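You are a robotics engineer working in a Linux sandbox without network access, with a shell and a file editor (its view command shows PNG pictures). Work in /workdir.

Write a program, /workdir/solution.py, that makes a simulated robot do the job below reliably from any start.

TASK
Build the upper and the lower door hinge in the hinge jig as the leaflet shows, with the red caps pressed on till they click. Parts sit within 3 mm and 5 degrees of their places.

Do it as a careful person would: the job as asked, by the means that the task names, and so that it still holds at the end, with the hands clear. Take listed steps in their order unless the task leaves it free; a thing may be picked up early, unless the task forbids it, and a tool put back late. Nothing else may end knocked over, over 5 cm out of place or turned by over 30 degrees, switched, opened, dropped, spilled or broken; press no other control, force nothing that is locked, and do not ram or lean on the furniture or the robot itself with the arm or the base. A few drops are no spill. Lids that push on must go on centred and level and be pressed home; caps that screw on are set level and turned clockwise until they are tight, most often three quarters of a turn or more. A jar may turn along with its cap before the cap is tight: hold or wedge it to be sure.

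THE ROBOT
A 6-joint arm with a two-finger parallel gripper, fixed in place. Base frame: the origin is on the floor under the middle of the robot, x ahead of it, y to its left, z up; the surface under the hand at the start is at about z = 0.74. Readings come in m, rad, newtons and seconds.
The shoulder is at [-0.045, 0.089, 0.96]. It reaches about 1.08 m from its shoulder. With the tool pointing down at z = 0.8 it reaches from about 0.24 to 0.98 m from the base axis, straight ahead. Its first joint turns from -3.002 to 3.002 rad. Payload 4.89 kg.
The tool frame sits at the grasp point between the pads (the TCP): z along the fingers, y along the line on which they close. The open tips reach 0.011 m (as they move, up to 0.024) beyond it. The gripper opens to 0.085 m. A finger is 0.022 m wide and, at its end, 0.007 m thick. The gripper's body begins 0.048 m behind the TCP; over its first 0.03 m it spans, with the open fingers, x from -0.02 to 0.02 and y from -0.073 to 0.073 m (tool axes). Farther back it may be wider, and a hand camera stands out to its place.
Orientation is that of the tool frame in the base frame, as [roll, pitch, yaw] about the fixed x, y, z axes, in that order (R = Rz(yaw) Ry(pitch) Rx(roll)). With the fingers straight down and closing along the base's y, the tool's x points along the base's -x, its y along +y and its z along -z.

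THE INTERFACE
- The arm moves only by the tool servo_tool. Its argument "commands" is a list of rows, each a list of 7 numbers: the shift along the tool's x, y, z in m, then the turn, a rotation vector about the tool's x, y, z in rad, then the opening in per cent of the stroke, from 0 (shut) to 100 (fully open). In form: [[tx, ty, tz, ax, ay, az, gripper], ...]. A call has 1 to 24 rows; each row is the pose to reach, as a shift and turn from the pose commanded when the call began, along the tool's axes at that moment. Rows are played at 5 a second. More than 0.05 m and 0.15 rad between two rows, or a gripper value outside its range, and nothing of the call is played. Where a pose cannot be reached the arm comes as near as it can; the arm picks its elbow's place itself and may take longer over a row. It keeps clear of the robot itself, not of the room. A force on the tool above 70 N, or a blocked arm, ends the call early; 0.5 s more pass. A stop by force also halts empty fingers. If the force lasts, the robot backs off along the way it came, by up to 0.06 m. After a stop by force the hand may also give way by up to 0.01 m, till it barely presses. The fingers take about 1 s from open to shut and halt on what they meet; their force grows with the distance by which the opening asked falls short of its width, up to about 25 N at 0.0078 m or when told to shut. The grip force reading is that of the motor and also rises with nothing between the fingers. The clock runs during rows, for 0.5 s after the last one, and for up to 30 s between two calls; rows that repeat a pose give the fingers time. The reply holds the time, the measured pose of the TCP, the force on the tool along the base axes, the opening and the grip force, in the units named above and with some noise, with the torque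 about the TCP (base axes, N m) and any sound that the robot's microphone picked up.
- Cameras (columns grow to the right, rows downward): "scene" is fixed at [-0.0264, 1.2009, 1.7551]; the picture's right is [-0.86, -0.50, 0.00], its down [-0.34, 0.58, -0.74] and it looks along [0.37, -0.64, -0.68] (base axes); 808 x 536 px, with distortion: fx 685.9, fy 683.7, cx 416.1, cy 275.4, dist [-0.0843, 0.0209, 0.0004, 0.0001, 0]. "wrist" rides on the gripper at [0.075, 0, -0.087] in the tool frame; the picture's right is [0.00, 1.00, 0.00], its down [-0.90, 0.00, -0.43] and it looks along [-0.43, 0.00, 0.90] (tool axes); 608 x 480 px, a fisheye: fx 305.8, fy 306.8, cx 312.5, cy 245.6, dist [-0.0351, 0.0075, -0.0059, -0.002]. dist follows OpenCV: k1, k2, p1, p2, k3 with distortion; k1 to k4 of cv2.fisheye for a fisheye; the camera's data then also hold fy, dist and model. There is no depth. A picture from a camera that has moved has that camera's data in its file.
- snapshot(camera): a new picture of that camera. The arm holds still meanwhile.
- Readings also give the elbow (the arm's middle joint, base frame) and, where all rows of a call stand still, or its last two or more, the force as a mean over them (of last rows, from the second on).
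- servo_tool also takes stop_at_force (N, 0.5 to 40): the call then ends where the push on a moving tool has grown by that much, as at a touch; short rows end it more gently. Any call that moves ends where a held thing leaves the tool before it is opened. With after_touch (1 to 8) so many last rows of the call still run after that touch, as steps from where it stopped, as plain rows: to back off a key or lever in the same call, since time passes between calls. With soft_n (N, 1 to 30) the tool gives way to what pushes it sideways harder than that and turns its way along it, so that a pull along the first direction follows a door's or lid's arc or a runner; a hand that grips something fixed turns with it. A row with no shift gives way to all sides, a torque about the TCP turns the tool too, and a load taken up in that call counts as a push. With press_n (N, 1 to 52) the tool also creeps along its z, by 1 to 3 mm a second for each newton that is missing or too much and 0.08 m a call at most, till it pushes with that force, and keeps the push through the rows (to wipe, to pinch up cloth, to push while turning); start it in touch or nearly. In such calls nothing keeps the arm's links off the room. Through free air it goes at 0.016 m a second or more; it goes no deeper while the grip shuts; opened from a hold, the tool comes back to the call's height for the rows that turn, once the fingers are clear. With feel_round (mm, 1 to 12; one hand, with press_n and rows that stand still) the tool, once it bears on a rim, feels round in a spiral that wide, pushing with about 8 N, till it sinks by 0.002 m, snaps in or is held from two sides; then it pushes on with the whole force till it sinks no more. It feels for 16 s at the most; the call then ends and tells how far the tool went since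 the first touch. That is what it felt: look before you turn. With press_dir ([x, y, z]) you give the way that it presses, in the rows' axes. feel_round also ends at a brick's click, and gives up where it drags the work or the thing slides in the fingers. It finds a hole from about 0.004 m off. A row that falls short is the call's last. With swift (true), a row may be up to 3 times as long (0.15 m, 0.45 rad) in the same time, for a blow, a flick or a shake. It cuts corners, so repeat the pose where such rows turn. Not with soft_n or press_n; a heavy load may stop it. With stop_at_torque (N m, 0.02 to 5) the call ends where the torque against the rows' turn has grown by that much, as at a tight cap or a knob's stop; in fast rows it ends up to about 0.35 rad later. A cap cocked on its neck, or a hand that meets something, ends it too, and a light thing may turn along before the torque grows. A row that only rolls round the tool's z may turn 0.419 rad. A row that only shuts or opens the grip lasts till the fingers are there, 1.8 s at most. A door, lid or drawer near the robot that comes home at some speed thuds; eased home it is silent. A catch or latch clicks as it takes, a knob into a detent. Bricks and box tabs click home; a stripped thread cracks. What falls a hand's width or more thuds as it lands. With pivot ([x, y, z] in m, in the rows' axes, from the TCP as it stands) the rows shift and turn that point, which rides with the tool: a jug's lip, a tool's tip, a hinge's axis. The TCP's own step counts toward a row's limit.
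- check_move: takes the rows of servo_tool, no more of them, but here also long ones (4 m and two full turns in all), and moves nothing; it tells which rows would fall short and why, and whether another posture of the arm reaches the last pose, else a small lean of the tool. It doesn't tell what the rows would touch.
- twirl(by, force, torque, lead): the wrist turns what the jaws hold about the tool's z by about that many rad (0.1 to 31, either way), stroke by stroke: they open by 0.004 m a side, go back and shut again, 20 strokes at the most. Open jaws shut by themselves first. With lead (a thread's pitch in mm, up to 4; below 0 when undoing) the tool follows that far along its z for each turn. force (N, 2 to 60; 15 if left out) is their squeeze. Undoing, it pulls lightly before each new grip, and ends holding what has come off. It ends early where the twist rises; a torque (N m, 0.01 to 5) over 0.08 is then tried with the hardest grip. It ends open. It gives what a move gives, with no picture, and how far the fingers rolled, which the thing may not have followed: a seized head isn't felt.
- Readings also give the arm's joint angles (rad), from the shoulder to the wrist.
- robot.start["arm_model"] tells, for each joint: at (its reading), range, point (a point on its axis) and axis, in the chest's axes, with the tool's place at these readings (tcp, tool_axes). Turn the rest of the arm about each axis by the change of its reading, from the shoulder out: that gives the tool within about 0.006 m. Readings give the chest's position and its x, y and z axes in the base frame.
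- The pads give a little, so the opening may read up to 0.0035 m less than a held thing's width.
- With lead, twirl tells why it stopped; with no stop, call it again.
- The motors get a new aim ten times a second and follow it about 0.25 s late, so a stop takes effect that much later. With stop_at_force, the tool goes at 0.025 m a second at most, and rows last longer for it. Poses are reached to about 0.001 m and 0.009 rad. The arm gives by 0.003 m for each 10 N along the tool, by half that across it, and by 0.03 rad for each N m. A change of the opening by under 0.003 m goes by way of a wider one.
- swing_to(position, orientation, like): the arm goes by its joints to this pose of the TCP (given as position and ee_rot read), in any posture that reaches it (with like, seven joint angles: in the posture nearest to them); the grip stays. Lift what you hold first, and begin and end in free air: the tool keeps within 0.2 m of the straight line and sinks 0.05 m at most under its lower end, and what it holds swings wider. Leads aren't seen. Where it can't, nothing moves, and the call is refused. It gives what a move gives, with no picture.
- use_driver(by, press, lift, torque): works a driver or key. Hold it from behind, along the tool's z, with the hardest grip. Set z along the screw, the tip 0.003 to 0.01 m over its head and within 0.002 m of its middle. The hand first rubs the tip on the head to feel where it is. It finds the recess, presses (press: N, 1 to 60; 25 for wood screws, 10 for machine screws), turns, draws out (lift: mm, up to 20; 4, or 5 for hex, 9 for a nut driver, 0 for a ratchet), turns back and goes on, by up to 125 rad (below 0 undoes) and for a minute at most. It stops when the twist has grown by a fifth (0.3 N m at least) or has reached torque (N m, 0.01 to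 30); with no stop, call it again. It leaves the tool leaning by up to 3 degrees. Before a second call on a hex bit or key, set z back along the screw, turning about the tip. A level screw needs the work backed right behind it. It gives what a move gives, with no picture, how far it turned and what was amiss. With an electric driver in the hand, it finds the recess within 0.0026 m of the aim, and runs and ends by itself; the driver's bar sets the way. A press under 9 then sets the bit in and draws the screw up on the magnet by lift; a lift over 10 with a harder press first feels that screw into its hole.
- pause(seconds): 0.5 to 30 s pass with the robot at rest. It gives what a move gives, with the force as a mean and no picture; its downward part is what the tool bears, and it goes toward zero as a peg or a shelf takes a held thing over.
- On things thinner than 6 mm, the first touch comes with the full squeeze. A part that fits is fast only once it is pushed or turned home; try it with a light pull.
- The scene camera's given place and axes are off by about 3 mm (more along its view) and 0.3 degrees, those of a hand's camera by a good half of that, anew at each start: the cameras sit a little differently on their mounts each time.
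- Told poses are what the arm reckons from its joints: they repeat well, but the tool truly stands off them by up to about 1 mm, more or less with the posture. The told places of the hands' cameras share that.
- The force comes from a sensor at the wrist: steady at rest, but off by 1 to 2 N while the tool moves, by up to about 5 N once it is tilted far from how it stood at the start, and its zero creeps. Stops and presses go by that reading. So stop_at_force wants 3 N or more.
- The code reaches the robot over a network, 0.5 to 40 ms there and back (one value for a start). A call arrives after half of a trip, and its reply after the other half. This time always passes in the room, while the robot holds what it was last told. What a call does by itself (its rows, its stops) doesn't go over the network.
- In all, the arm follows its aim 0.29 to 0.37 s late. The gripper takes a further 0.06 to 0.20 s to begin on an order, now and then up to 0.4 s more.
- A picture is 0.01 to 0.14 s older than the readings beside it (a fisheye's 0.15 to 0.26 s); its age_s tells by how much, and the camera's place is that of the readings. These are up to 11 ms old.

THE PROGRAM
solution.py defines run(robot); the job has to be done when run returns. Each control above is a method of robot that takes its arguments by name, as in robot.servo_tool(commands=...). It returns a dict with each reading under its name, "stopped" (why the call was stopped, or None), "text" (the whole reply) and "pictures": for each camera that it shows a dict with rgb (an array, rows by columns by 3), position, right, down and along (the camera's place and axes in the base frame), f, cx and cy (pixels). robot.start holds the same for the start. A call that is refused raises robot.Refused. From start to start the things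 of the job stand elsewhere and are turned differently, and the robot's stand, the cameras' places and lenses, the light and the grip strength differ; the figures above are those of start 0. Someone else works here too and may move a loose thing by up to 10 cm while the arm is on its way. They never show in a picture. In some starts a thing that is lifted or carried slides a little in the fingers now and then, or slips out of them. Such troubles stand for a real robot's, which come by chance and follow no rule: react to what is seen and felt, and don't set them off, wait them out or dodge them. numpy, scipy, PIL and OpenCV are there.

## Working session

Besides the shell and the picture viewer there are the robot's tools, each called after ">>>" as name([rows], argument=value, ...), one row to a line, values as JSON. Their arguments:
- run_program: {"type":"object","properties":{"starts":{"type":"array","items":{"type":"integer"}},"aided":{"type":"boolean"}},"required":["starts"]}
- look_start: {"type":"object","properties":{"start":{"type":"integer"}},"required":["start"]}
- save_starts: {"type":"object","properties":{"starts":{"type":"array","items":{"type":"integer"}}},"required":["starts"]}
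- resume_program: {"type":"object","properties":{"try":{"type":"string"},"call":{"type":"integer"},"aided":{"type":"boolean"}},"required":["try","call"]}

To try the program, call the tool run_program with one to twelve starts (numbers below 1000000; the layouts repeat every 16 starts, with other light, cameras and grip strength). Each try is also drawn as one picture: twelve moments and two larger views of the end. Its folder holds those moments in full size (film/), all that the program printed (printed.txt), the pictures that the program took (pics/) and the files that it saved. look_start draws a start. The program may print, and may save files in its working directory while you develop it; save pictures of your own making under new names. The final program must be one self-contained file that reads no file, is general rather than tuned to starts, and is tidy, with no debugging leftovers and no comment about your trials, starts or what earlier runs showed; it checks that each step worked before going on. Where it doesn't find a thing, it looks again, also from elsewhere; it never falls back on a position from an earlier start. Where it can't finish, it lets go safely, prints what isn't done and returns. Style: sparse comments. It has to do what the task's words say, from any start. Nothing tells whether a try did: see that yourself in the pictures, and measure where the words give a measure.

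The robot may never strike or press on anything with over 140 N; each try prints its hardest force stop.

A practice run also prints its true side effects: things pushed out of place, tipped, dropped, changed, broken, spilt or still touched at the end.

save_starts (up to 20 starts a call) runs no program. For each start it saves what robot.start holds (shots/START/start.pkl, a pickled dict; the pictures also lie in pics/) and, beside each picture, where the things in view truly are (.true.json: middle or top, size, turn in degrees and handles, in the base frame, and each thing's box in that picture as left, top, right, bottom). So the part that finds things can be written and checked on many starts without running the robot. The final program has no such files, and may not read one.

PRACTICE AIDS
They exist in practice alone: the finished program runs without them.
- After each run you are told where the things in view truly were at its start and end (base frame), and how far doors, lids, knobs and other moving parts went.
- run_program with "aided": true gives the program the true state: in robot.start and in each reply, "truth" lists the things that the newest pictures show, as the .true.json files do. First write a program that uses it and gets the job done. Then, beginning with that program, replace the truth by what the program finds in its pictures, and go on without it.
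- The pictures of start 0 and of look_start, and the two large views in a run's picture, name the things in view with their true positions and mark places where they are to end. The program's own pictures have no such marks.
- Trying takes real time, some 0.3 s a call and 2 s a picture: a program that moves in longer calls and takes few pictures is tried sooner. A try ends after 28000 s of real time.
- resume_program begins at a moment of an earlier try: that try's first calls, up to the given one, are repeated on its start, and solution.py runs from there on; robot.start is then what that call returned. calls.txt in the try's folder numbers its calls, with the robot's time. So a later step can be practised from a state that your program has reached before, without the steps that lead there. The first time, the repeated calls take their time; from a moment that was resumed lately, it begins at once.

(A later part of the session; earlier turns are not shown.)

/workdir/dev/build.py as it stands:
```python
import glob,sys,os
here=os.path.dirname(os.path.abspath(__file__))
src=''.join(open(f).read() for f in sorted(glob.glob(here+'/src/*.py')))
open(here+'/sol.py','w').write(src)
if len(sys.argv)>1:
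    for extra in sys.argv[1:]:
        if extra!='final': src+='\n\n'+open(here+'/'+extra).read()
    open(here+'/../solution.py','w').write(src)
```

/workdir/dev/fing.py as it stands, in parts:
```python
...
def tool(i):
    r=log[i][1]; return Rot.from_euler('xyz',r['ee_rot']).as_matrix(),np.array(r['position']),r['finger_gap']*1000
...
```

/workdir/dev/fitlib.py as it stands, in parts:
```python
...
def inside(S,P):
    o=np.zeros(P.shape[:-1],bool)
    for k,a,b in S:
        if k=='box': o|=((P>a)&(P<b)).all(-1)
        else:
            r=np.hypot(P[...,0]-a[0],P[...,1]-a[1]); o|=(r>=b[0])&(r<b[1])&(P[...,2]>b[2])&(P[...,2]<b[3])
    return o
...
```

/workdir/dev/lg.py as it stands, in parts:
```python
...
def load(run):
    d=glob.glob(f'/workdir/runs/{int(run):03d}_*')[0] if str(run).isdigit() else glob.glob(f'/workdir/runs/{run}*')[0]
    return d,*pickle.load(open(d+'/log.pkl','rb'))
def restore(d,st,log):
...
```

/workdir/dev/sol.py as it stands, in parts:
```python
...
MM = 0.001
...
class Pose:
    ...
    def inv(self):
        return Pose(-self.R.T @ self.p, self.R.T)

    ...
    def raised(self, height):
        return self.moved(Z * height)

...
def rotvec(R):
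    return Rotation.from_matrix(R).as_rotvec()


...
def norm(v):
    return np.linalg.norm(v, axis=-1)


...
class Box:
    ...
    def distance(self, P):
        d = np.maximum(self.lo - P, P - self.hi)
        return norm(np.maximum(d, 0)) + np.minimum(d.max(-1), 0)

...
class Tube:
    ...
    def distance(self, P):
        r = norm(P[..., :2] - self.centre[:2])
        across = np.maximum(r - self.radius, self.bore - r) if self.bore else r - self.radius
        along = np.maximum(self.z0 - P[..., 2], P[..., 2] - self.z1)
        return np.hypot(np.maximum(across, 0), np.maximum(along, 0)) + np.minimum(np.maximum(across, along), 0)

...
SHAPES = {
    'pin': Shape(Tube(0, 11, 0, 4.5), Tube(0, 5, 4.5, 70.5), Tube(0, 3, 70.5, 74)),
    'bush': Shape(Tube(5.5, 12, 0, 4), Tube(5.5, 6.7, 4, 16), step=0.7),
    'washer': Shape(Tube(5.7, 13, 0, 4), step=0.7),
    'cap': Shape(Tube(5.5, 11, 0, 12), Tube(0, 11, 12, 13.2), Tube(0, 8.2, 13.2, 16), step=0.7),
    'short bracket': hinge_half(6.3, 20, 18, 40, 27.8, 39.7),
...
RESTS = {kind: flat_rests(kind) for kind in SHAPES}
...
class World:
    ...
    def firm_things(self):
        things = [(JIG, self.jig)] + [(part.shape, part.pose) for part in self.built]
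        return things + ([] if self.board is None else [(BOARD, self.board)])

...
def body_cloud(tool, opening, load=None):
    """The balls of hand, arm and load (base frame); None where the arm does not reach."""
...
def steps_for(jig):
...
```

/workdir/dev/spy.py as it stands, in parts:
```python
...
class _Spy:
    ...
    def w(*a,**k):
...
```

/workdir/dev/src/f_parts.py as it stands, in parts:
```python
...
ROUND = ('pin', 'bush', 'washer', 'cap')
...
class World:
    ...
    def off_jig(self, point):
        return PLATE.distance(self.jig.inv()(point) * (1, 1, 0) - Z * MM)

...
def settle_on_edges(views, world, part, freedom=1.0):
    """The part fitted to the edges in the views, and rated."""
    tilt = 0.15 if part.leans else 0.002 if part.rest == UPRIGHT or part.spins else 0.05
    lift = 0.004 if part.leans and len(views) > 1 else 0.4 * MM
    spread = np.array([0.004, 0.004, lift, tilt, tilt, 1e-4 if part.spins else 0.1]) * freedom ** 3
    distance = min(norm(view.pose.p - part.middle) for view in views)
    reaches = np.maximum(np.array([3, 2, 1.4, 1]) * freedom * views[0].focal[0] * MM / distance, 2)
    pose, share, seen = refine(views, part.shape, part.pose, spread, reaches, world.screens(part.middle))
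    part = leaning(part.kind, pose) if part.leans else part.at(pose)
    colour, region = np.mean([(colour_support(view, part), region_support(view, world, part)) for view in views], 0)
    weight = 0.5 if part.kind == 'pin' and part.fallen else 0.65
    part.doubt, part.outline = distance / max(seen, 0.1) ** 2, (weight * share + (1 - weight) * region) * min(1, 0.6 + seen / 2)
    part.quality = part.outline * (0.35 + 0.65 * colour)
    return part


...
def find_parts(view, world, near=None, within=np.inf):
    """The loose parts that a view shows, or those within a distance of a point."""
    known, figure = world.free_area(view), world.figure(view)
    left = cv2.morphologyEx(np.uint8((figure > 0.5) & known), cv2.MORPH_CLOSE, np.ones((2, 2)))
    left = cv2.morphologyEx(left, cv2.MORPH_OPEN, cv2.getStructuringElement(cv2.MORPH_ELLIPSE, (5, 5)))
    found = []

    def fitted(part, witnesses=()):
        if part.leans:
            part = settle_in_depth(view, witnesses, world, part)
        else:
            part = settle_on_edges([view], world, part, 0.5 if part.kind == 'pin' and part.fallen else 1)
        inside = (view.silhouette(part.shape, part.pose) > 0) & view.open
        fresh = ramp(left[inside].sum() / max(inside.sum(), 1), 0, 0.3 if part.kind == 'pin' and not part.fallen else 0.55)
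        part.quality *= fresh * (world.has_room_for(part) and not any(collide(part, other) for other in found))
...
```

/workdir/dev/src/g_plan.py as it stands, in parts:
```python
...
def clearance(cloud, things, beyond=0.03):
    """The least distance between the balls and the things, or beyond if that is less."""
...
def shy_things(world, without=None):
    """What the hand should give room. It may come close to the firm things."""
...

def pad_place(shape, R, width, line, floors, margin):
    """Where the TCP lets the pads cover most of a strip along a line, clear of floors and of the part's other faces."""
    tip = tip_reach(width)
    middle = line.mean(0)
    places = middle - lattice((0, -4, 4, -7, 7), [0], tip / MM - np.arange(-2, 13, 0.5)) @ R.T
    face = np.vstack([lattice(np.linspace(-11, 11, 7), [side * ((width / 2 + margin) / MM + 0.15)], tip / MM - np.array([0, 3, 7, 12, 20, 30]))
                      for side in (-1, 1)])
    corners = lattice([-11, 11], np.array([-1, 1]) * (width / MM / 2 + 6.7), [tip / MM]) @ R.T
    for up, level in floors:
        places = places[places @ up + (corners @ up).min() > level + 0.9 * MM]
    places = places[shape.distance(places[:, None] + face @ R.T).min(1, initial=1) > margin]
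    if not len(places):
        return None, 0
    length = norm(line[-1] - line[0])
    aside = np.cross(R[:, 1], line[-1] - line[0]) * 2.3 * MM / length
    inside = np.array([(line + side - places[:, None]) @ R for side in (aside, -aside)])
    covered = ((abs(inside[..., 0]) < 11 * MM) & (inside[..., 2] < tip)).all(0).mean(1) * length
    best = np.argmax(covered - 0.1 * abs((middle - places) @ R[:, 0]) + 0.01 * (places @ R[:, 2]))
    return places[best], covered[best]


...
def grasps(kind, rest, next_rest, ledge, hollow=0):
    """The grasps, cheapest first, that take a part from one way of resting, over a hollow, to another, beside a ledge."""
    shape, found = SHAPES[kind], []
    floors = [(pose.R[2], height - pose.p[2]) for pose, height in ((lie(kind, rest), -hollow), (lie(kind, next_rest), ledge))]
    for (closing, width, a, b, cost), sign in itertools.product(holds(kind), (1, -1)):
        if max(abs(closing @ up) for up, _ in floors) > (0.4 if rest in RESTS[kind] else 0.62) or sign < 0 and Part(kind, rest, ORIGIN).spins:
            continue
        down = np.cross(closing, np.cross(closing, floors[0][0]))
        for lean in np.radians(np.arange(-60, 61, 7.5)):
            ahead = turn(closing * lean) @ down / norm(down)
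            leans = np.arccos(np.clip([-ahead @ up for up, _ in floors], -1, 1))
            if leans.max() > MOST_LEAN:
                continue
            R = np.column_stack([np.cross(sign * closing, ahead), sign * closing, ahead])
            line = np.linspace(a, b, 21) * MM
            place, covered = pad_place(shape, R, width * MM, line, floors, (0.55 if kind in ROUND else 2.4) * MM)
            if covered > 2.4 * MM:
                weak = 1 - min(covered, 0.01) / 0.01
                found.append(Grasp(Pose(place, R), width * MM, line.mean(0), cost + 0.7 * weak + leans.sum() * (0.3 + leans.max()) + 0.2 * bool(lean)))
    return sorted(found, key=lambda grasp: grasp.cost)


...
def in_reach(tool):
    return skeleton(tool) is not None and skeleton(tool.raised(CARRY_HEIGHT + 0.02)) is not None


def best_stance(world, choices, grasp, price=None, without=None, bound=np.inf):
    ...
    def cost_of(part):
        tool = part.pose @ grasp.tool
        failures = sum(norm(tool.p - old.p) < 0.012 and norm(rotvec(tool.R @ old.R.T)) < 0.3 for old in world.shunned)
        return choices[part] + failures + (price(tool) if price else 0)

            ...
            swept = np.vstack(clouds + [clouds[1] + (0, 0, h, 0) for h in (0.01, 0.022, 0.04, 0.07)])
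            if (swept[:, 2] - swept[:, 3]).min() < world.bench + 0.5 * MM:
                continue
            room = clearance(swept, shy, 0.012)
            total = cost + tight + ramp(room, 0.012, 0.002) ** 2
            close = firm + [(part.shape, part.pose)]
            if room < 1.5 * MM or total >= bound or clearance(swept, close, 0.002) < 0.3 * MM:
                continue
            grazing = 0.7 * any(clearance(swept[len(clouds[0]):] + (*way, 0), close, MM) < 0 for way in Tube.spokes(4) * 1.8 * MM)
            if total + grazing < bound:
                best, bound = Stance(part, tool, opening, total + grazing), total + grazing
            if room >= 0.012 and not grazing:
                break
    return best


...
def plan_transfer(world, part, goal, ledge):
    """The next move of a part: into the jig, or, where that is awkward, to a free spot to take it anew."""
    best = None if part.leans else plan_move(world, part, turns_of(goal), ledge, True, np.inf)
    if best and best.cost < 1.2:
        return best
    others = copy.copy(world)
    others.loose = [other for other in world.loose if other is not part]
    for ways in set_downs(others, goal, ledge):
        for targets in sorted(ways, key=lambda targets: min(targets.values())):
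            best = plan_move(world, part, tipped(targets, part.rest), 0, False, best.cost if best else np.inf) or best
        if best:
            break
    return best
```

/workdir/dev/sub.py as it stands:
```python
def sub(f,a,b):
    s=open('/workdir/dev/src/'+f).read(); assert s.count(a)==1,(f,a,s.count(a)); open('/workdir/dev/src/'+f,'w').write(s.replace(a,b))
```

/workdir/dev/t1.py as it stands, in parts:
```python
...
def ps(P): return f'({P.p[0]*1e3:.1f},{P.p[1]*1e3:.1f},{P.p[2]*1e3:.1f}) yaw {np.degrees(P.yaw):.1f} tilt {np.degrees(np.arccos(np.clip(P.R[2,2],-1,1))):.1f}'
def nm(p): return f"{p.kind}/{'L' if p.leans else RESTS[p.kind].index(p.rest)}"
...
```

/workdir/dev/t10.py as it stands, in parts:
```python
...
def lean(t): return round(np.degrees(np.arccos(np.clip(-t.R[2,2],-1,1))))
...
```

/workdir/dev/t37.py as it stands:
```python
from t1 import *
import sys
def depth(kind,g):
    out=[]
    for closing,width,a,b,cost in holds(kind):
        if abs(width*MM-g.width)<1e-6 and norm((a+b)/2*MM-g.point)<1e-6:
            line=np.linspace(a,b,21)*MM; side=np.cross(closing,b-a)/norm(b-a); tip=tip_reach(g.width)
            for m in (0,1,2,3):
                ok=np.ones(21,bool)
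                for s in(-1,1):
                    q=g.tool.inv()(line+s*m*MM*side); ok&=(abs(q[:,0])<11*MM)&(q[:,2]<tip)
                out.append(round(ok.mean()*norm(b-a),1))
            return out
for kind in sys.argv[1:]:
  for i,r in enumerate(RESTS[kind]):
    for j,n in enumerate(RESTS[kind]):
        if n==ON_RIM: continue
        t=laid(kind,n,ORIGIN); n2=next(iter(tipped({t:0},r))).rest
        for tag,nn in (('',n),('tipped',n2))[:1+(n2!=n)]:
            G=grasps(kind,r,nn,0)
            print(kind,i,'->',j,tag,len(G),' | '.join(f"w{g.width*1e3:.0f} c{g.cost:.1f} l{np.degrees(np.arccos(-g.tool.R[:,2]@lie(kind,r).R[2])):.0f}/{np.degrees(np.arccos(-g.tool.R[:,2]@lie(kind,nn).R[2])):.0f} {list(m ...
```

```bash
cd /workdir/dev; (for c in 309 311 313 315; do python t21.py 010_start76 $c 0.609 0.195 0.06 | grep "=>\|blob" | cut -c1-150; done) & python t20.py 0 2 4 12 | cut -c1-260; wait
```

```text
blob [298. 156.] 3177 [('short leaf/0', np.float64(0.51), -30), ('bush/1', np.float64(0.28), 180)] [ 0.18  0.17 -0.93  0.62]
blob [298. 156.] 3177 [('short leaf/1', np.float64(0.55), 150), ('short leaf/3', np.float64(0.43), 62), ('short leaf/4', np.float64(0.41), -121), ('bu
blob [298. 156.] 3177 [('short leaf/L', np.float64(0.53), 145), ('short leaf/L', np.float64(0.52), 150), ('short leaf/L', np.float64(0.51), -35), ('sh
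blob [298. 156.] 3177 [('bush/L', np.float64(0.33), -66), ('bush/L', np.float64(0.33), 136), ('bush/L', np.float64(0.32), 124), ('bush/L', np.float64(
blob [306. 209.] 175 [] [ 0.21  0.13 -1.06 -0.76]
blob [306. 209.] 175 [] [ 0.21  0.13 -1.06 -0.76]
blob [336. 175.] 1854 [('short leaf/0', np.float64(0.46), -32), ('bush/0', np.float64(0.24), 0), ('bush/1', np.float64(0.21), 180)] [0.19 0.17 0.1  0.
blob [336. 175.] 1854 [('short leaf/1', np.float64(0.39), 146), ('bush/3', np.float64(0.31), 58), ('short leaf/2', np.float64(0.31), -26), ('short lea
blob [292. 105.] 238 [] [ 0.19  0.19 -0.98 -0.7 ]
blob [292. 105.] 238 [] [ 0.19  0.19 -0.98 -0.7 ]
blob [329. 212.] 133 [] [ 0.17  0.21 -0.86 -0.71]
blob [329. 212.] 133 [] [ 0.17  0.21 -0.86 -0.71]
blob [352. 187.] 121 [] [ 0.23  0.15 -0.83 -0.69]
blob [352. 187.] 121 [] [ 0.23  0.15 -0.83 -0.69]
=> short leaf/1 (609.5,194.6,766.9) yaw 147.7 tilt 169.7 q0.58 d0.23
blob [335. 223.] 1456 [('short leaf/0', np.float64(0.3), -39), ('bush/0', np.float64(0.18), 0), ('bush/1', np.float64(0.18), 180)] [0.2  0.16 0.13 0.2
blob [335. 223.] 1456 [('short leaf/1', np.float64(0.32), 148), ('short leaf/2', np.float64(0.29), 148), ('bush/3', np.float64(0.28), 60), ('short lea
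blob [335. 223.] 1456 [('short leaf/L', np.float64(0.4), -36), ('short leaf/L', np.float64(0.37), 142), ('short leaf/L', np.float64(0.31), 146), ('sho
blob [335. 223.] 1456 [('bush/L', np.float64(0.32), -122), ('bush/L', np.float64(0.24), 60), ('bush/L', np.float64(0.23), -119), ('bush/L', np.float64
blob [321. 204.] 253 [] [ 0.16  0.23 -0.98 -0.6 ]
blob [321. 204.] 253 [] [ 0.16  0.23 -0.98 -0.6 ]
blob [308. 239.] 140 [] [ 0.24  0.17 -1.03 -0.71]
blob [308. 239.] 140 [] [ 0.24  0.17 -1.03 -0.71]
blob [237. 120.] 1889 [('short leaf/0', np.float64(0.45), -30), ('bush/0', np.float64(0.25), 0), ('bush/1', np.float64(0.25), 180)] [0.18 0.17 0.22 0.
blob [237. 120.] 1889 [('short leaf/1', np.float64(0.46), 150), ('short leaf/3', np.float64(0.36), 68), ('short leaf/4', np.float64(0.33), -118), ('sh
blob [258. 125.] 136 [] [ 0.17  0.19 -1.18 -0.69]
blob [258. 125.] 136 [] [ 0.17  0.19 -1.18 -0.69]
=> short leaf/1 (609.1,194.8,767.1) yaw 147.9 tilt 169.3 q0.65 d0.23
pin of the u  0  0s  J(0,0,w10)  J(0,0,w10)  J(0,0,w10)
pin of the u  1  8s  J(45,50,w10)  J(45,50,w10)  1(0,0,w10)J(53,43,w10)
bracket of t  0  1s  J(0,0,w56)  J(0,0,w56)  J(0,0,w56)
bracket of t  1  32s  X  X  X
bracket of t  2  30s  X  X  X
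bracket of t  3  27s  0(48,45,w8)J(0,0,w56)  0(48,45,w8)J(0,0,w56)  3(0,0,w40)0(48,45,w8)J(0,0,w56)
bracket of t  4  19s  0(35,60,w8)J(0,0,w56)  0(48,45,w8)J(0,0,w56)  0(48,45,w8)J(0,0,w56)
bush of the   0  0s  J(0,0,w14)  J(0,0,w14)  J(0,0,w14)
bush of the   1  4s  2(38,30,w24)L(37,34,w24)0>J(0,0,w14)  2(38,30,w24)L(37,34,w24)0>J(0,0,w14)  2(38,30,w24)L(37,34,w24)0>J(0,0,w14)
bush of the   2  2s  L(37,34,w24)0>J(0,0,w14)  L(37,34,w24)0>J(0,0,w14)  L(30,42,w24)0>J(0,0,w14)
bush of the   3  4s  2(7,8,w14)L(37,34,w24)0>J(0,0,w14)  J(60,37,w14)  2(7,8,w14)L(37,34,w24)0>J(0,0,w14)
cap of the u  0  1s  J(0,0,w22)  J(0,0,w22)  J(0,0,w22)
cap of the u  1  7s  2(53,38,w22)J(38,52,w22)  2(53,38,w22)J(38,52,w22)  2(53,38,w22)J(38,52,w22)
cap of the u  2  3s  J(30,60,w22)  J(38,52,w22)  J(30,60,w22)
```

```bash
cd /workdir/dev; (cd /workdir/tmp/old; python t20.py 2 3 6 7| cut -c1-260) > /workdir/tmp/old/o2.txt & python t37.py "short bracket" 2>/dev/null | cut -c1-190 | grep -v "\-> .  0 $\|tipped 0"; python t21.py 010_start76 313 0.609 0.195 0.06 | grep "fit short" | cut -c1-150 | head -12;python t21.py 010_start76 309 0.609 0.195 0.06 | grep "fit short" | cut -c1-150 | head -8; wait; cat /workdir/tmp/old/o2.txt
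```

```text
short bracket 0 -> 0  170 w56 c0.0 l0/0 [22.0, 22.0, 22.0, 22.0] | w56 c0.0 l0/0 [22.0, 22.0, 22.0, 22.0] | w56 c0.3 l0/0 [22.0, 22.0, 22.0, 22.0]
short bracket 0 -> 3  16 w8 c2.8 l45/48 [18.0, 17.1, 16.3, 15.4] | w8 c2.8 l45/48 [18.0, 17.1, 16.3, 15.4] | w8 c2.9 l53/42 [17.1, 16.3, 16.3, 15.4]
short bracket 0 -> 4  16 w8 c2.8 l45/48 [18.0, 17.1, 16.3, 15.4] | w8 c2.8 l45/48 [18.0, 17.1, 16.3, 15.4] | w8 c2.9 l53/42 [17.1, 16.3, 16.3, 15.4]
short bracket 1 -> 1  120 w56 c0.0 l0/0 [22.0, 22.0, 22.0, 22.0] | w56 c0.3 l0/0 [22.0, 22.0, 22.0, 22.0] | w56 c0.3 l7/7 [21.0, 21.0, 21.0, 21.0]
short bracket 1 -> 2 tipped 10 w56 c2.3 l45/48 [19.9, 19.9, 18.9, 17.8] | w56 c2.5 l52/40 [21.0, 19.9, 17.8, 15.7] | w56 c2.6 l37/55 [19.9, 19.9, 18.9, 18.9]
short bracket 1 -> 3  6 w8 c3.0 l49/48 [24.0, 24.0, 24.0, 24.0] | w8 c3.2 l42/55 [24.0, 24.0, 24.0, 24.0] | w8 c3.2 l55/42 [24.0, 24.0, 24.0, 21.7]
short bracket 1 -> 4  6 w8 c3.0 l49/48 [24.0, 24.0, 24.0, 24.0] | w8 c3.2 l42/55 [24.0, 24.0, 24.0, 24.0] | w8 c3.2 l55/42 [24.0, 24.0, 24.0, 21.7]
short bracket 2 -> 2  4 w56 c0.3 l0/0 [19.9, 19.9, 19.9, 0.0] | w40 c0.5 l0/0 [19.9, 19.9, 19.9, 0.0]
short bracket 3 -> 0  16 w8 c2.8 l48/45 [18.0, 17.1, 16.3, 15.4] | w8 c2.9 l42/52 [17.1, 16.3, 16.3, 15.4] | w8 c2.9 l55/37 [18.0, 17.1, 16.3, 15.4]
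short bracket 3 -> 1  6 w8 c3.0 l48/49 [24.0, 24.0, 24.0, 24.0] | w8 c3.2 l55/42 [24.0, 24.0, 24.0, 24.0] | w8 c3.2 l42/55 [24.0, 24.0, 24.0, 21.7]
short bracket 3 -> 2 tipped 8 w40 c2.5 l45/48 [18.9, 18.9, 17.8, 16.8] | w40 c2.7 l52/40 [19.9, 18.9, 15.7, 14.7] | w40 c2.8 l37/55 [18.9, 18.9, 18.9, 17.8]
short bracket 3 -> 3  92 w40 c0.5 l0/0 [22.0, 22.0, 22.0, 22.0] | w40 c0.8 l7/7 [22.0, 22.0, 22.0, 22.0] | w40 c0.8 l7/7 [22.0, 22.0, 22.0, 22.0]
short bracket 4 -> 0  16 w8 c2.8 l48/45 [18.0, 17.1, 16.3, 15.4] | w8 c2.9 l42/52 [17.1, 16.3, 16.3, 15.4] | w8 c2.9 l55/37 [18.0, 17.1, 16.3, 15.4]
short bracket 4 -> 1  6 w8 c3.0 l48/49 [24.0, 24.0, 24.0, 24.0] | w8 c3.2 l55/42 [24.0, 24.0, 24.0, 24.0] | w8 c3.2 l42/55 [24.0, 24.0, 24.0, 21.7]
short bracket 4 -> 2 tipped 8 w40 c2.5 l45/48 [18.9, 18.9, 17.8, 16.8] | w40 c2.7 l52/40 [19.9, 18.9, 15.7, 14.7] | w40 c2.8 l37/55 [18.9, 18.9, 18.9, 17.8]
short bracket 4 -> 4  92 w40 c0.5 l0/0 [22.0, 22.0, 22.0, 22.0] | w40 c0.8 l7/7 [22.0, 22.0, 22.0, 22.0] | w40 c0.8 l7/7 [22.0, 22.0, 22.0, 22.0]
    fit short leaf/0 (609.7,190.9,771.9) yaw -39.3 tilt 0.0 q0.46 out0.46 col1.00 reg0.35
    fit short leaf/1 (609.5,194.5,767.3) yaw 147.7 tilt 168.8 q0.58 out0.58 col1.00 reg0.27
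    fit short leaf/2 (618.9,191.9,782.9) yaw 150.7 tilt 90.3 q0.29 out0.37 col0.64 reg0.31
    fit short leaf/4 (624.5,191.1,774.2) yaw -9.6 tilt 84.1 q0.39 out0.44 col0.83 reg0.37
    fit short leaf/3 (618.5,194.3,773.2) yaw -56.9 tilt 84.0 q0.13 out0.38 col0.00 reg0.28
    fit short leaf/L (608.1,187.9,777.7) yaw -34.3 tilt 18.7 q0.51 out0.51 col1.00 reg0.52
    fit short leaf/L (608.0,187.7,777.7) yaw -34.2 tilt 18.6 q0.50 out0.50 col1.00 reg0.52
    fit short leaf/L (609.1,188.0,775.3) yaw 144.6 tilt 158.5 q0.52 out0.52 col1.00 reg0.51
    fit short leaf/L (609.2,188.0,775.2) yaw 144.6 tilt 158.5 q0.52 out0.52 col1.00 reg0.51
    fit short leaf/L (610.7,185.8,771.3) yaw 146.8 tilt 172.7 q0.44 out0.46 col0.94 reg0.53
    fit short leaf/L (610.5,186.2,771.2) yaw 150.0 tilt 172.8 q0.48 out0.49 col0.96 reg0.51
    fit short leaf/L (605.8,204.0,792.5) yaw 153.8 tilt 83.9 q0.48 out0.48 col1.00 reg0.38
    fit short leaf/0 (608.3,191.6,771.6) yaw -31.6 tilt 0.0 q0.54 out0.54 col1.00 reg0.60
    fit short leaf/1 (609.6,193.3,765.8) yaw 149.5 tilt 173.1 q0.58 out0.58 col1.00 reg0.62
    fit short leaf/3 (611.9,191.0,771.7) yaw 60.4 tilt 89.8 q0.52 out0.52 col1.00 reg0.62
    fit short leaf/4 (605.2,195.8,771.5) yaw -130.9 tilt 92.1 q0.47 out0.47 col1.00 reg0.53
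    fit short leaf/L (610.4,192.5,764.3) yaw 148.4 tilt 172.7 q0.63 out0.63 col1.00 reg0.63
    fit short leaf/L (610.4,191.9,763.6) yaw 148.9 tilt 173.1 q0.64 out0.64 col1.00 reg0.64
    fit short leaf/L (608.4,191.4,768.3) yaw 149.1 tilt 177.5 q0.55 out0.55 col1.00 reg0.62
    fit short leaf/L (608.3,191.2,767.6) yaw 149.2 tilt 176.7 q0.56 out0.56 col1.00 reg0.63
bracket of t  0  1s  J(0,0,w56)  J(0,0,w56)  J(0,0,w56)
bracket of t  1  41s  L(52,40,w56)2>0(37,52,w56)J(0,0,w56)  1(0,0,w56)L(45,48,w56)2>0(37,52,w56)J(0,0,w56)  L(45,48,w56)2>0(37,52,w56)J(0,0,w56)
bracket of t  2  17s  0(38,52,w56)J(0,0,w56)  2(0,0,w56)0(38,52,w56)J(0,0,w56)  0(38,52,w56)J(0,0,w56)
bracket of t  3  22s  0(48,45,w8)J(0,0,w56)  0(48,45,w8)J(0,0,w56)  3(0,0,w40)0(48,45,w8)J(0,0,w56)
bracket of t  4  15s  0(35,60,w8)J(0,0,w56)  0(48,45,w8)J(0,0,w56)  0(48,45,w8)J(0,0,w56)
bracket of t  0  1s  J(0,0,w14)  J(0,0,w14)  J(0,0,w14)
bracket of t  1  77s  L(53,40,w56)2>0(38,52,w56)J(0,0,w14)  1(0,0,w14)L(45,48,w56)2>0(38,52,w56)J(0,0,w14)  L(45,48,w56)2>0(38,52,w56)J(0,0,w14)
bracket of t  2  30s  0(38,52,w56)J(0,0,w14)  L(38,55,w40)4>J(32,60,w8)  0(38,52,w56)J(0,0,w14)
bracket of t  3  35s  0(46,45,w8)J(0,0,w14)  0(46,45,w8)J(0,0,w14)  3(0,0,w40)0(46,45,w8)J(0,0,w14)
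bracket of t  4  29s  4(0,0,w40)J(32,60,w8)  J(32,60,w8)  J(32,60,w8)
leaf of the   0  1s  J(0,0,w48)  J(0,0,w48)  J(0,0,w48)
leaf of the   1  10s  4(46,47,w8)J(54,37,w8)  3(46,47,w8)0(47,45,w8)J(0,0,w48)  3(46,47,w8)0(47,45,w8)J(0,0,w48)
leaf of the   2  5s  0(38,52,w48)J(0,0,w48)  L(38,55,w36)3>J(47,45,w8)  0(38,52,w48)J(0,0,w48)
leaf of the   3  4s  J(47,45,w8)  J(47,45,w8)  3(0,0,w36)J(47,45,w8)
leaf of the   4  4s  4(0,0,w36)J(54,37,w8)  J(54,37,w8)  J(54,37,w8)
leaf of the   0  1s  J(0,0,w14)  J(0,0,w14)  J(0,0,w14)
leaf of the   1  35s  4(46,46,w8)0(46,45,w8)J(0,0,w14)  4(46,46,w8)0(46,45,w8)J(0,0,w14)  3(46,46,w8)J(46,45,w8)
leaf of the   2  22s  0(38,52,w48)J(0,0,w14)  L(38,55,w36)4>0(46,45,w8)J(0,0,w14)  0(38,52,w48)J(0,0,w14)
leaf of the   3  24s  0(46,45,w8)J(0,0,w14)  J(46,45,w8)  3(0,0,w36)J(46,45,w8)
leaf of the   4  20s  4(0,0,w36)0(46,45,w8)J(0,0,w14)  J(60,30,w8)  0(46,45,w8)J(0,0,w14)
```

```bash
cd /workdir/dev; python - <<'E'
from sub import sub
sub('g_plan.py','''def pad_place(shape, R, width, line, floors, margin):
    """Where the TCP lets the pads cover most of a strip along a line, clear of floors and of the part's other faces."""
''','''def pad_place(kind, R, width, line, floors):
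    """Where the TCP lets the pads cover most of a line, clear of floors and other faces. On round parts they reach past it."""
    shape, (past, margin) = SHAPES[kind], (2.3 * MM, 0.55 * MM) if kind in ROUND else (0, 2.4 * MM)
''')
sub('g_plan.py',''' * 2.3 * MM / length''',''' * past / length''')
sub('g_plan.py','''(abs(inside[..., 0]) < 11 * MM)''','''(abs(inside[..., 0]) < 9 * MM + past)''')
sub('g_plan.py','''pad_place(shape, R, width * MM, line, floors, (0.55 if kind in ROUND else 2.4) * MM)''','''pad_place(kind, R, width * MM, line, floors)''')
sub('g_plan.py','''    shape, found = SHAPES[kind], []
''','''    found = []
''')
sub('f_parts.py','''    weight = 0.5 if part.kind == 'pin' and part.fallen else 0.65
''','''    if world.off_jig(part.middle) < 0:
        region = max(region, share - 0.2)
    weight = 0.5 if part.kind == 'pin' and part.fallen else 0.65
''')
E
python build.py; cat > t38.py <<'E'
"""t38.py RUN call step: plan for the loose part nearest to the tool of that take picture"""
from lg import *
from t10 import lean
import time
d,log,views,start=load(sys.argv[1]); c=int(sys.argv[2])
st=[v for v in views if v['call']>=c][0]; v,w=restore(d,st,log)
step=list(steps_for(w.jig))[len(w.built)]; part=min((p for p in w.loose if p.kind==step.goal.kind),key=lambda p:(not p.fallen,norm(p.middle-v.tool.p)))
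print(step.name,nm(part),ps(part.pose))
for i in range(3):
    t=time.time(); pl=plan_transfer(w,part,step.goal,step.ledge)
    if not pl: print('none'); break
    print(f"c{pl.cost:.2f} pick c{pl.pick.cost:.2f} w{pl.grasp.width*1e3:.0f} o{pl.pick.opening*1e3:.0f} l{lean(pl.pick.tool)}/{lean(pl.place.tool)}",'JIG' if pl.into_jig else nm(pl.place.part),(pl.pick.tool.p*1e3).round(1),f'{time.time()-t:.0f}s'); w.shunned.append(pl.pick.tool)
E
(python t20.py 2 7 | cut -c1-260) > /workdir/tmp/o3.txt & python t38.py 010_start68 91; python t38.py 010_start76 229; python t38.py 010_start70 129;  wait; cat /workdir/tmp/o3.txt
```

```text
bracket of the upper hinge short bracket/L (601.3,386.9,776.9) yaw -79.6 tilt 177.0
c8.74 pick c1.28 w8 o13 l45/49 short bracket/3 [555.6 411.2 766.9] 10s
c8.81 pick c1.35 w8 o13 l45/49 short bracket/3 [555.6 411.2 766.9] 9s
c9.74 pick c2.28 w8 o13 l45/49 short bracket/3 [555.6 411.2 766.9] 9s
bush of the lower hinge bush/2 (683.3,219.8,752.5) yaw -77.0 tilt 111.5
none
pin of the lower hinge pin/1 (492.7,37.3,751.4) yaw -111.4 tilt 95.2
c3.35 pick c0.28 w10 o19 l38/58 JIG [504.1  66.7 767.2] 5s
c3.39 pick c0.37 w10 o19 l45/50 JIG [505.1  69.1 766.2] 4s
c4.34 pick c0.21 w10 o19 l7/7 pin/1 [500.2  56.5 766.6] 10s
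bracket of t  0  1s  J(0,0,w56)  J(0,0,w56)  J(0,0,w56)
bracket of t  1  53s  L(52,40,w56)2>0(37,52,w56)J(0,0,w56)  1(0,0,w56)L(45,48,w56)2>0(37,52,w56)J(0,0,w56)  L(45,48,w56)2>0(37,52,w56)J(0,0,w56)
bracket of t  2  25s  0(38,52,w56)J(0,0,w56)  2(0,0,w56)0(38,52,w56)J(0,0,w56)  0(38,52,w56)J(0,0,w56)
bracket of t  3  30s  0(48,45,w8)J(0,0,w56)  0(48,45,w8)J(0,0,w56)  3(0,0,w40)0(48,45,w8)J(0,0,w56)
bracket of t  4  21s  0(35,60,w8)J(0,0,w56)  0(48,45,w8)J(0,0,w56)  0(48,45,w8)J(0,0,w56)
leaf of the   0  2s  J(0,0,w14)  J(0,0,w14)  J(0,0,w14)
leaf of the   1  44s  4(46,46,w8)0(46,45,w8)J(0,0,w14)  4(46,46,w8)0(46,45,w8)J(0,0,w14)  3(46,46,w8)J(46,45,w8)
leaf of the   2  28s  0(38,52,w48)J(0,0,w14)  L(38,55,w36)4>0(46,45,w8)J(0,0,w14)  0(38,52,w48)J(0,0,w14)
leaf of the   3  29s  0(46,45,w8)J(0,0,w14)  J(46,45,w8)  3(0,0,w36)J(46,45,w8)
leaf of the   4  26s  4(0,0,w36)0(46,45,w8)J(0,0,w14)  J(60,30,w8)  0(46,45,w8)J(0,0,w14)
```

```bash
cd /workdir/dev; cat >> t38.py <<'E'
    if len(sys.argv)>3:
        T=pl.pick.tool; inv=pl.pick.part.pose.inv()
        for h in (0,.005,.01,.015,.02,.024,.03):
            cl=body_cloud(T.raised(h),pl.pick.opening); dd=part.shape.distance(inv(cl[:,:3]))-cl[:,3]; k=np.argsort(dd)[:3]
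            print(h,[(round(dd[i]*1e3,1),(inv(cl[i,:3])*1e3).round().tolist(),(T.raised(h).inv()(cl[i,:3])*1e3).round().tolist()) for i in k])
        break
E
python t38.py 010_start68 91 x | sed 's/np.float64//g'
```

```text
bracket of the upper hinge short bracket/L (601.3,386.9,776.9) yaw -79.6 tilt 177.0
c8.74 pick c1.28 w8 o13 l45/49 short bracket/3 [555.6 411.2 766.9] 9s
0 [((2.8), [-23.0, 46.0, 31.0], [7.0, -6.0, 21.0]), ((2.8), [-23.0, 46.0, 37.0], [11.0, -6.0, 24.0]), ((2.8), [-10.0, 46.0, 24.0], [-7.0, -6.0, 24.0])]
0.005 [((0.6), [-7.0, 34.0, 16.0], [-11.0, 6.0, 24.0]), ((0.6), [-7.0, 30.0, 16.0], [-11.0, 10.0, 24.0]), ((0.6), [-7.0, 27.0, 16.0], [-11.0, 13.0, 24.0])]
0.01 [((0.5), [-7.0, 34.0, 11.0], [-11.0, 6.0, 24.0]), ((0.5), [-7.0, 31.0, 11.0], [-11.0, 10.0, 24.0]), ((0.5), [-7.0, 27.0, 11.0], [-11.0, 13.0, 24.0])]
0.015 [((0.5), [-7.0, 34.0, 6.0], [-11.0, 6.0, 24.0]), ((0.5), [-7.0, 31.0, 6.0], [-11.0, 10.0, 24.0]), ((0.5), [-7.0, 28.0, 6.0], [-11.0, 13.0, 24.0])]
0.02 [((0.4), [-7.0, 31.0, 1.0], [-11.0, 10.0, 24.0]), ((0.4), [-7.0, 35.0, 1.0], [-11.0, 6.0, 24.0]), ((0.4), [-7.0, 28.0, 1.0], [-11.0, 13.0, 24.0])]
0.024 [((1.6), [-20.0, 35.0, 5.0], [4.0, 6.0, 21.0]), ((1.6), [-18.0, 35.0, 2.0], [0.0, 6.0, 21.0]), ((1.6), [-23.0, 35.0, 2.0], [4.0, 6.0, 17.0])]
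0.03 [((1.3), [-23.0, 35.0, 1.0], [7.0, 6.0, 21.0]), ((1.3), [-23.0, 35.0, 7.0], [11.0, 6.0, 24.0]), ((1.3), [-17.0, 35.0, 2.0], [4.0, 6.0, 24.0])]
```

```bash
cd /workdir/dev; python - <<'E'
from sub import sub
sub('g_plan.py','''    places = places[shape.distance(places[:, None] + face @ R.T).min(1, initial=1) > margin]
''','''    for lift in [Z * 0] + [up * height for up, _ in floors for height in (0.01, 0.022) if kind not in ROUND]:
        places = places[shape.distance(places[:, None] + face @ R.T + lift).min(1, initial=1) > (margin if not lift.any() else 2 * MM)]
''')
sub('g_plan.py','''norm(rotvec(tool.R @ old.R.T)) < 0.3 for old''','''(abs(np.diag(tool.R.T @ old.R)) > 0.95).all() for old''')
sub('g_plan.py','''return choices[part] + failures +''','''return choices[part] + 1.5 * failures +''')
sub('g_plan.py','''grazing = 0.7 * any(''','''grazing = 1.0 * any(''')
E
python build.py; python t37.py "short bracket" "short leaf" 2>/dev/null | cut -c1-130 | grep -v "\-> .  0 $\|tipped 0\|t 4\|> 4\|f 4"; python t38.py 010_start68 91
```

```text
short bracket 0 -> 0  170 w56 c0.0 l0/0 [22.0, 22.0, 22.0, 22.0] | w56 c0.0 l0/0 [22.0, 22.0, 22.0, 22.0] | w56 c0.3 l0/0 [22.0, 2
short bracket 0 -> 2  2 w56 c2.9 l53/37 [6.3, 3.1, 1.0, 0.0] | w56 c2.9 l53/37 [6.3, 3.1, 1.0, 0.0]
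short bracket 0 -> 3  8 w8 c3.3 l45/48 [6.9, 4.6, 3.4, 1.1] | w8 c3.3 l45/48 [6.9, 4.6, 3.4, 1.1] | w8 c3.4 l53/42 [8.0, 4.6, 2.3,
short bracket 1 -> 1  68 w56 c0.0 l0/0 [22.0, 22.0, 22.0, 22.0] | w56 c0.3 l0/0 [22.0, 22.0, 22.0, 22.0] | w56 c0.3 l7/7 [22.0, 22
short bracket 1 -> 2 tipped 12 w56 c2.3 l45/48 [19.9, 19.9, 18.9, 17.8] | w56 c2.5 l52/40 [21.0, 19.9, 17.8, 15.7] | w56 c2.5 l45/
short bracket 2 -> 0  2 w56 c2.9 l38/52 [6.3, 3.1, 1.0, 0.0]
short bracket 2 -> 1 tipped 2 w56 c3.0 l38/55 [6.3, 3.1, 1.0, 0.0]
short bracket 2 -> 2  44 w56 c0.3 l0/0 [19.9, 19.9, 19.9, 0.0] | w40 c0.5 l0/0 [19.9, 19.9, 19.9, 0.0] | w56 c0.6 l8/8 [17.8, 10.5
short bracket 2 -> 3 tipped 2 w40 c3.2 l38/55 [6.3, 3.1, 1.0, 0.0]
short bracket 3 -> 0  8 w8 c3.3 l48/45 [6.9, 4.6, 3.4, 1.1] | w8 c3.4 l42/52 [8.0, 4.6, 2.3, 1.1] | w8 c3.6 l55/37 [6.9, 4.6, 3.4,
short bracket 3 -> 2 tipped 8 w40 c2.5 l45/48 [18.9, 18.9, 17.8, 16.8] | w40 c2.7 l52/40 [19.9, 18.9, 15.7, 14.7] | w40 c2.8 l37/5
short bracket 3 -> 3  64 w40 c0.5 l0/0 [22.0, 22.0, 22.0, 22.0] | w40 c0.8 l7/7 [22.0, 22.0, 22.0, 22.0] | w40 c0.8 l7/7 [22.0, 22
short leaf 0 -> 0  166 w48 c0.0 l0/0 [18.0, 18.0, 18.0, 18.0] | w48 c0.0 l0/0 [18.0, 18.0, 18.0, 18.0] | w48 c0.3 l0/0 [22.0, 22.0
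short leaf 0 -> 2  2 w48 c2.9 l53/37 [6.3, 3.1, 1.0, 0.0] | w48 c2.9 l53/37 [6.3, 3.1, 1.0, 0.0]
short leaf 0 -> 3  10 w8 c3.3 l45/47 [6.7, 4.8, 2.9, 1.0] | w8 c3.3 l45/47 [6.7, 4.8, 2.9, 1.0] | w8 c3.4 l53/40 [7.6, 5.7, 3.8, 1
short leaf 1 -> 1  68 w48 c0.0 lnan/nan [18.0, 17.1, 17.1, 17.1] | w48 c0.3 lnan/nan [22.0, 22.0, 22.0, 22.0] | w48 c0.3 l7/7 [17.
short leaf 1 -> 2 tipped 8 w48 c2.3 l45/48 [12.6, 11.5, 8.4, 7.3] | w48 c2.6 l37/55 [10.5, 10.5, 10.5, 7.3] | w48 c2.6 l52/40 [8.4
short leaf 2 -> 0  2 w48 c2.9 l38/52 [6.3, 3.1, 1.0, 0.0]
short leaf 2 -> 1 tipped 2 w48 c3.0 l38/55 [6.3, 3.1, 1.0, 0.0]
short leaf 2 -> 2  44 w48 c0.3 l0/0 [19.9, 19.9, 19.9, 0.0] | w36 c0.5 l0/0 [19.9, 19.9, 19.9, 0.0] | w48 c0.6 l8/8 [17.8, 10.5, 3
short leaf 2 -> 3 tipped 2 w36 c3.2 l38/55 [6.3, 3.1, 1.0, 0.0]
short leaf 3 -> 0  10 w8 c3.3 l47/45 [6.7, 4.8, 2.9, 1.0] | w8 c3.4 l40/52 [7.6, 5.7, 3.8, 1.9] | w8 c3.4 l54/37 [7.6, 5.7, 2.9, 1
short leaf 3 -> 2 tipped 8 w36 c2.5 l45/48 [14.7, 13.6, 12.6, 9.4] | w36 c2.7 l52/40 [15.7, 13.6, 10.5, 8.4] | w36 c2.8 l37/55 [13
short leaf 3 -> 3  68 w36 c0.5 lnan/nan [22.0, 22.0, 22.0, 22.0] | w36 c0.8 l7/7 [22.0, 22.0, 22.0, 22.0] | w36 c0.8 l7/7 [22.0, 2
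bracket of the upper hinge short bracket/L (601.3,386.9,776.9) yaw -79.6 tilt 177.0
c7.89 pick c0.02 w56 o70 l1/19 short bracket/1 [561.3 379.6 773.3] 9s
c8.18 pick c0.02 w56 o70 l23/4 short bracket/1 [558.6 379.1 772.7] 4s
c8.35 pick c0.01 w56 o70 l15/34 short bracket/1 [552.8 377.8 762.5] 5s
```

```bash
cd /workdir/dev; python - <<'E'
from sub import sub
sub('g_plan.py','''    for lift in [Z * 0] + [up * height for up, _ in floors for height in (0.01, 0.022) if kind not in ROUND]:
        places = places[shape.distance(places[:, None] + face @ R.T + lift).min(1, initial=1) > (margin if not lift.any() else 2 * MM)]
''','''    for lift in [Z * 0] + [up @ R * (1, 0, 1) * height for up, _ in floors for height in (0.01, 0.022) if kind not in ROUND]:
        places = places[shape.distance(places[:, None] + (face + lift) @ R.T).min(1, initial=1) > margin]
''')
E
python build.py; python t37.py "short bracket" "short leaf" 2>/dev/null | cut -c1-130 | grep -v "\-> .  0 $\|tipped 0\|t 4\|> 4\|f 4" | grep "> [13] \|3 ->"; (python t20.py 2 6 | cut -c1-260) > /workdir/tmp/o3.txt & python t38.py 010_start68 91; python t20.py 3 | cut -c1-260; wait; cat /workdir/tmp/o3.txt
```

```text
short bracket 0 -> 3  16 w8 c2.8 l45/48 [18.0, 17.1, 16.3, 15.4] | w8 c2.8 l45/48 [18.0, 17.1, 16.3, 15.4] | w8 c2.9 l53/42 [17.1,
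short bracket 1 -> 1  120 w56 c0.0 l0/0 [22.0, 22.0, 22.0, 22.0] | w56 c0.3 l0/0 [22.0, 22.0, 22.0, 22.0] | w56 c0.3 l7/7 [22.0, 2
short bracket 1 -> 3  6 w8 c3.0 l49/48 [24.0, 24.0, 24.0, 22.9] | w8 c3.2 l42/55 [24.0, 22.9, 22.9, 21.7] | w8 c3.2 l55/42 [24.0, 
short bracket 2 -> 1 tipped 2 w56 c3.0 l38/55 [6.3, 3.1, 1.0, 0.0]
short bracket 2 -> 3 tipped 2 w40 c3.2 l38/55 [6.3, 3.1, 1.0, 0.0]
short bracket 3 -> 0  16 w8 c2.8 l48/45 [18.0, 17.1, 16.3, 15.4] | w8 c2.9 l42/52 [17.1, 16.3, 16.3, 15.4] | w8 c2.9 l55/37 [18.0,
short bracket 3 -> 1  6 w8 c3.0 l48/49 [24.0, 24.0, 24.0, 22.9] | w8 c3.2 l55/42 [24.0, 22.9, 22.9, 21.7] | w8 c3.2 l42/55 [24.0, 
short bracket 3 -> 2 tipped 8 w40 c2.5 l45/48 [18.9, 18.9, 17.8, 16.8] | w40 c2.7 l52/40 [19.9, 18.9, 15.7, 14.7] | w40 c2.8 l37/5
short bracket 3 -> 3  92 w40 c0.5 l0/0 [22.0, 22.0, 22.0, 22.0] | w40 c0.8 l7/7 [22.0, 22.0, 22.0, 22.0] | w40 c0.8 l7/7 [22.0, 22
short leaf 0 -> 3  20 w8 c2.9 l45/47 [19.0, 18.1, 16.2, 14.3] | w8 c2.9 l45/47 [19.0, 18.1, 16.2, 14.3] | w8 c2.9 l45/47 [8.0, 7.6
short leaf 1 -> 1  116 w48 c0.0 lnan/nan [18.0, 17.1, 17.1, 17.1] | w48 c0.3 lnan/nan [22.0, 22.0, 22.0, 22.0] | w48 c0.3 l7/7 [17
short leaf 1 -> 3  10 w8 c2.9 l46/47 [18.1, 16.2, 14.3, 12.4] | w8 c3.1 l53/40 [18.1, 16.2, 15.2, 14.3] | w8 c3.1 l39/54 [19.0, 18
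short leaf 2 -> 1 tipped 2 w48 c3.0 l38/55 [6.3, 3.1, 1.0, 0.0]
short leaf 2 -> 3 tipped 2 w36 c3.2 l38/55 [6.3, 3.1, 1.0, 0.0]
short leaf 3 -> 0  20 w8 c2.9 l47/45 [19.0, 18.1, 16.2, 14.3] | w8 c2.9 l47/45 [8.0, 7.6, 6.9, 5.7] | w8 c3.1 l40/52 [18.1, 16.2, 
short leaf 3 -> 1  10 w8 c2.9 l47/46 [18.1, 16.2, 14.3, 12.4] | w8 c3.1 l40/53 [18.1, 16.2, 15.2, 14.3] | w8 c3.1 l54/39 [19.0, 18
short leaf 3 -> 2 tipped 8 w36 c2.5 l45/48 [14.7, 13.6, 12.6, 9.4] | w36 c2.7 l52/40 [15.7, 13.6, 10.5, 8.4] | w36 c2.8 l37/55 [13
short leaf 3 -> 3  92 w36 c0.5 lnan/nan [22.0, 22.0, 22.0, 22.0] | w36 c0.8 l7/7 [22.0, 22.0, 22.0, 22.0] | w36 c0.8 l7/7 [22.0, 2
bracket of the upper hinge short bracket/L (601.3,386.9,776.9) yaw -79.6 tilt 177.0
c8.88 pick c1.24 w8 o17 l38/56 short bracket/3 [555.7 411.9 770.3] 11s
c9.44 pick c1.63 w8 o13 l60/36 short bracket/3 [554.9 414.8 765.5] 9s
c10.38 pick c2.74 w8 o17 l38/56 short bracket/3 [555.7 411.9 770.3] 9s
bracket of t  0  2s  J(0,0,w14)  J(0,0,w14)  J(0,0,w14)
bracket of t  1  46s  L(53,40,w56)2>0(38,52,w56)J(0,0,w14)  4(47,46,w8)0(46,45,w8)J(0,0,w14)  L(45,48,w56)2>0(38,52,w56)J(0,0,w14)
bracket of t  2  24s  0(38,52,w56)J(0,0,w14)  2(0,0,w56)0(38,52,w56)J(0,0,w14)  0(38,52,w56)J(0,0,w14)
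bracket of t  3  29s  0(46,45,w8)J(0,0,w14)  0(46,45,w8)J(0,0,w14)  3(0,0,w40)0(46,45,w8)J(0,0,w14)
bracket of t  4  30s  4(0,0,w40)0(46,45,w8)J(0,0,w14)  0(46,45,w8)J(0,0,w14)  0(46,45,w8)J(0,0,w14)
bracket of t  0  2s  J(0,0,w56)  J(0,0,w56)  J(0,0,w56)
bracket of t  1  54s  L(52,40,w56)2>0(37,52,w56)J(0,0,w56)  1(0,0,w56)L(45,48,w56)2>0(37,52,w56)J(0,0,w56)  L(45,48,w56)2>0(37,52,w56)J(0,0,w56)
bracket of t  2  22s  0(38,52,w56)J(0,0,w56)  2(0,0,w56)0(38,52,w56)J(0,0,w56)  0(38,52,w56)J(0,0,w56)
bracket of t  3  28s  0(48,45,w8)J(0,0,w56)  0(48,45,w8)J(0,0,w56)  3(0,0,w40)0(48,45,w8)J(0,0,w56)
bracket of t  4  19s  0(35,60,w8)J(0,0,w56)  0(48,45,w8)J(0,0,w56)  0(48,45,w8)J(0,0,w56)
leaf of the   0  2s  J(0,0,w48)  J(0,0,w48)  J(0,0,w48)
leaf of the   1  21s  L(45,48,w48)2>0(37,52,w48)J(0,0,w48)  3(53,40,w8)0(47,45,w8)J(0,0,w48)  3(53,40,w8)0(47,45,w8)J(0,0,w48)
leaf of the   2  7s  0(38,52,w48)J(0,0,w48)  L(38,55,w36)3>J(47,45,w8)  0(38,52,w48)J(0,0,w48)
leaf of the   3  7s  J(47,45,w8)  J(47,45,w8)  3(0,0,w36)J(47,45,w8)
leaf of the   4  9s  4(0,0,w36)J(54,37,w8)  J(54,37,w8)  0(47,45,w8)J(0,0,w48)
```

```bash
cd /workdir/dev; python - <<'E'
from sub import sub
sub('g_plan.py','''        if best:
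            break
    return best''','''        if best and best.pick.cost < 1:
            break
    return best''')
E
python build.py; python t38.py 010_start68 91 & cat > t39.py <<'E'
from lg import *
from t10 import lean
d,log,views,start=load('010_start76'); st=[v for v in views if v['call']>=229][0]; v,w=restore(d,st,log)
part=[p for p in w.loose if p.kind=='bush' and p.fallen][0]; print(w.jig.inv()(part.middle), np.degrees(part.pose.yaw-w.jig.yaw), w.jig.inv()(w.leaflet.p))
for g in grasps('bush',part.rest,RESTS['bush'][2],0):
    if abs(g.width-.016)>1e-4: continue
    T=part.pose@g.tool; 
    if not in_reach(T): print(lean(T),'reach'); continue
    o=[]
    for sp in (.001,.005,.009,.014):
        cl=body_cloud(T,g.width+sp); sw=np.vstack([cl+(0,0,h,0) for h in (0,.01,.022,.04,.07)]) if sp>.002 else cl
        o.append(np.round(np.array([(sw[:,2]-sw[:,3]).min()-w.bench,clearance(sw,shy_things(w,part)),clearance(sw,w.firm_things()),clearance(sw,[(part.shape,part.pose)])])*1e3,1))
    print(lean(T),round(g.cost,2),*o)
E
python t39.py | head -20; wait
```

```text
[-0.00510165  0.10130035 -0.00446428] 13.179461533031908 [ 0.12817903  0.21826703 -0.01408401]
21 1.65 [ 1.2 30.  -1.7  0.5] [ 0.6 30.  -2.1 -0.2] [ 0.  30.  -2.5  0.8] [-0.5 30.  -3.1  3.4]
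21 reach
23 1.97 [ 1.3 30.  -2.3  0.5] [ 0.7 30.  -2.9  1.3] [ 0.1 30.  -3.5  1.7] [-0.5 30.  -4.1  3.8]
23 1.97 [ 1.3 30.  -1.1  0.5] [ 0.7 30.  -1.5  1.3] [ 0.1 30.  -1.9  1.7] [-0.5 30.  -2.3  3.8]
23 reach
23 reach
26 2.1 [ 1.2 30.   1.9  0.5] [ 0.6 30.   1.3  0.6] [ 0.1 30.   0.8  1.2] [-0.5 30.   0.1  3.5]
26 2.1 [ 1.2 30.  -6.6  0.5] [ 0.6 30.  -6.8  0.6] [ 0.1 30.  -6.6  1.2] [-0.5 30.  -6.8  3.5]
26 reach
26 reach
31 2.35 [ 1.3 30.  -0.5  0.5] [ 0.7 30.  -0.5  0.6] [ 0.1 30.  -0.8  1.1] [-0.5 30.  -1.5  3.5]
31 2.35 [ 1.3 30.  -4.9  0.5] [ 0.7 30.  -5.5  0.6] [ 0.1 30.  -6.   1.1] [-0.5 30.  -6.6  3.5]
31 reach
31 2.35 [ 1.3 30.  -4.9  0.5] [ 0.7 30.  -5.5  0.6] [ 0.1 30.  -6.   1.1] [-0.5 30.  -6.6  3.5]
36 2.72 [ 1.3 30.  -2.   0.5] [ 0.7 30.  -2.4  0.5] [ 0.1 30.  -2.9  1.1] [-0.5 30.  -3.6  3.5]
36 2.72 [ 1.3 30.  -3.3  0.5] [ 0.7 30.  -3.7  0.5] [ 0.1 30.  -4.1  1.1] [-0.5 30.  -4.5  3.5]
36 reach
36 2.72 [ 1.3 23.8 -3.3  0.5] [ 0.7 23.8 -3.7  0.5] [ 0.1 23.8 -4.1  1.1] [-0.5 23.8 -4.5  3.5]
42 reach
bracket of the upper hinge short bracket/L (601.3,386.9,776.9) yaw -79.6 tilt 177.0
c7.89 pick c0.02 w56 o70 l1/19 short bracket/1 [561.3 379.6 773.3] 19s
c8.18 pick c0.02 w56 o70 l23/4 short bracket/1 [558.6 379.1 772.7] 13s
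c8.35 pick c0.01 w56 o70 l15/34 short bracket/1 [552.8 377.8 762.5] 14s
```

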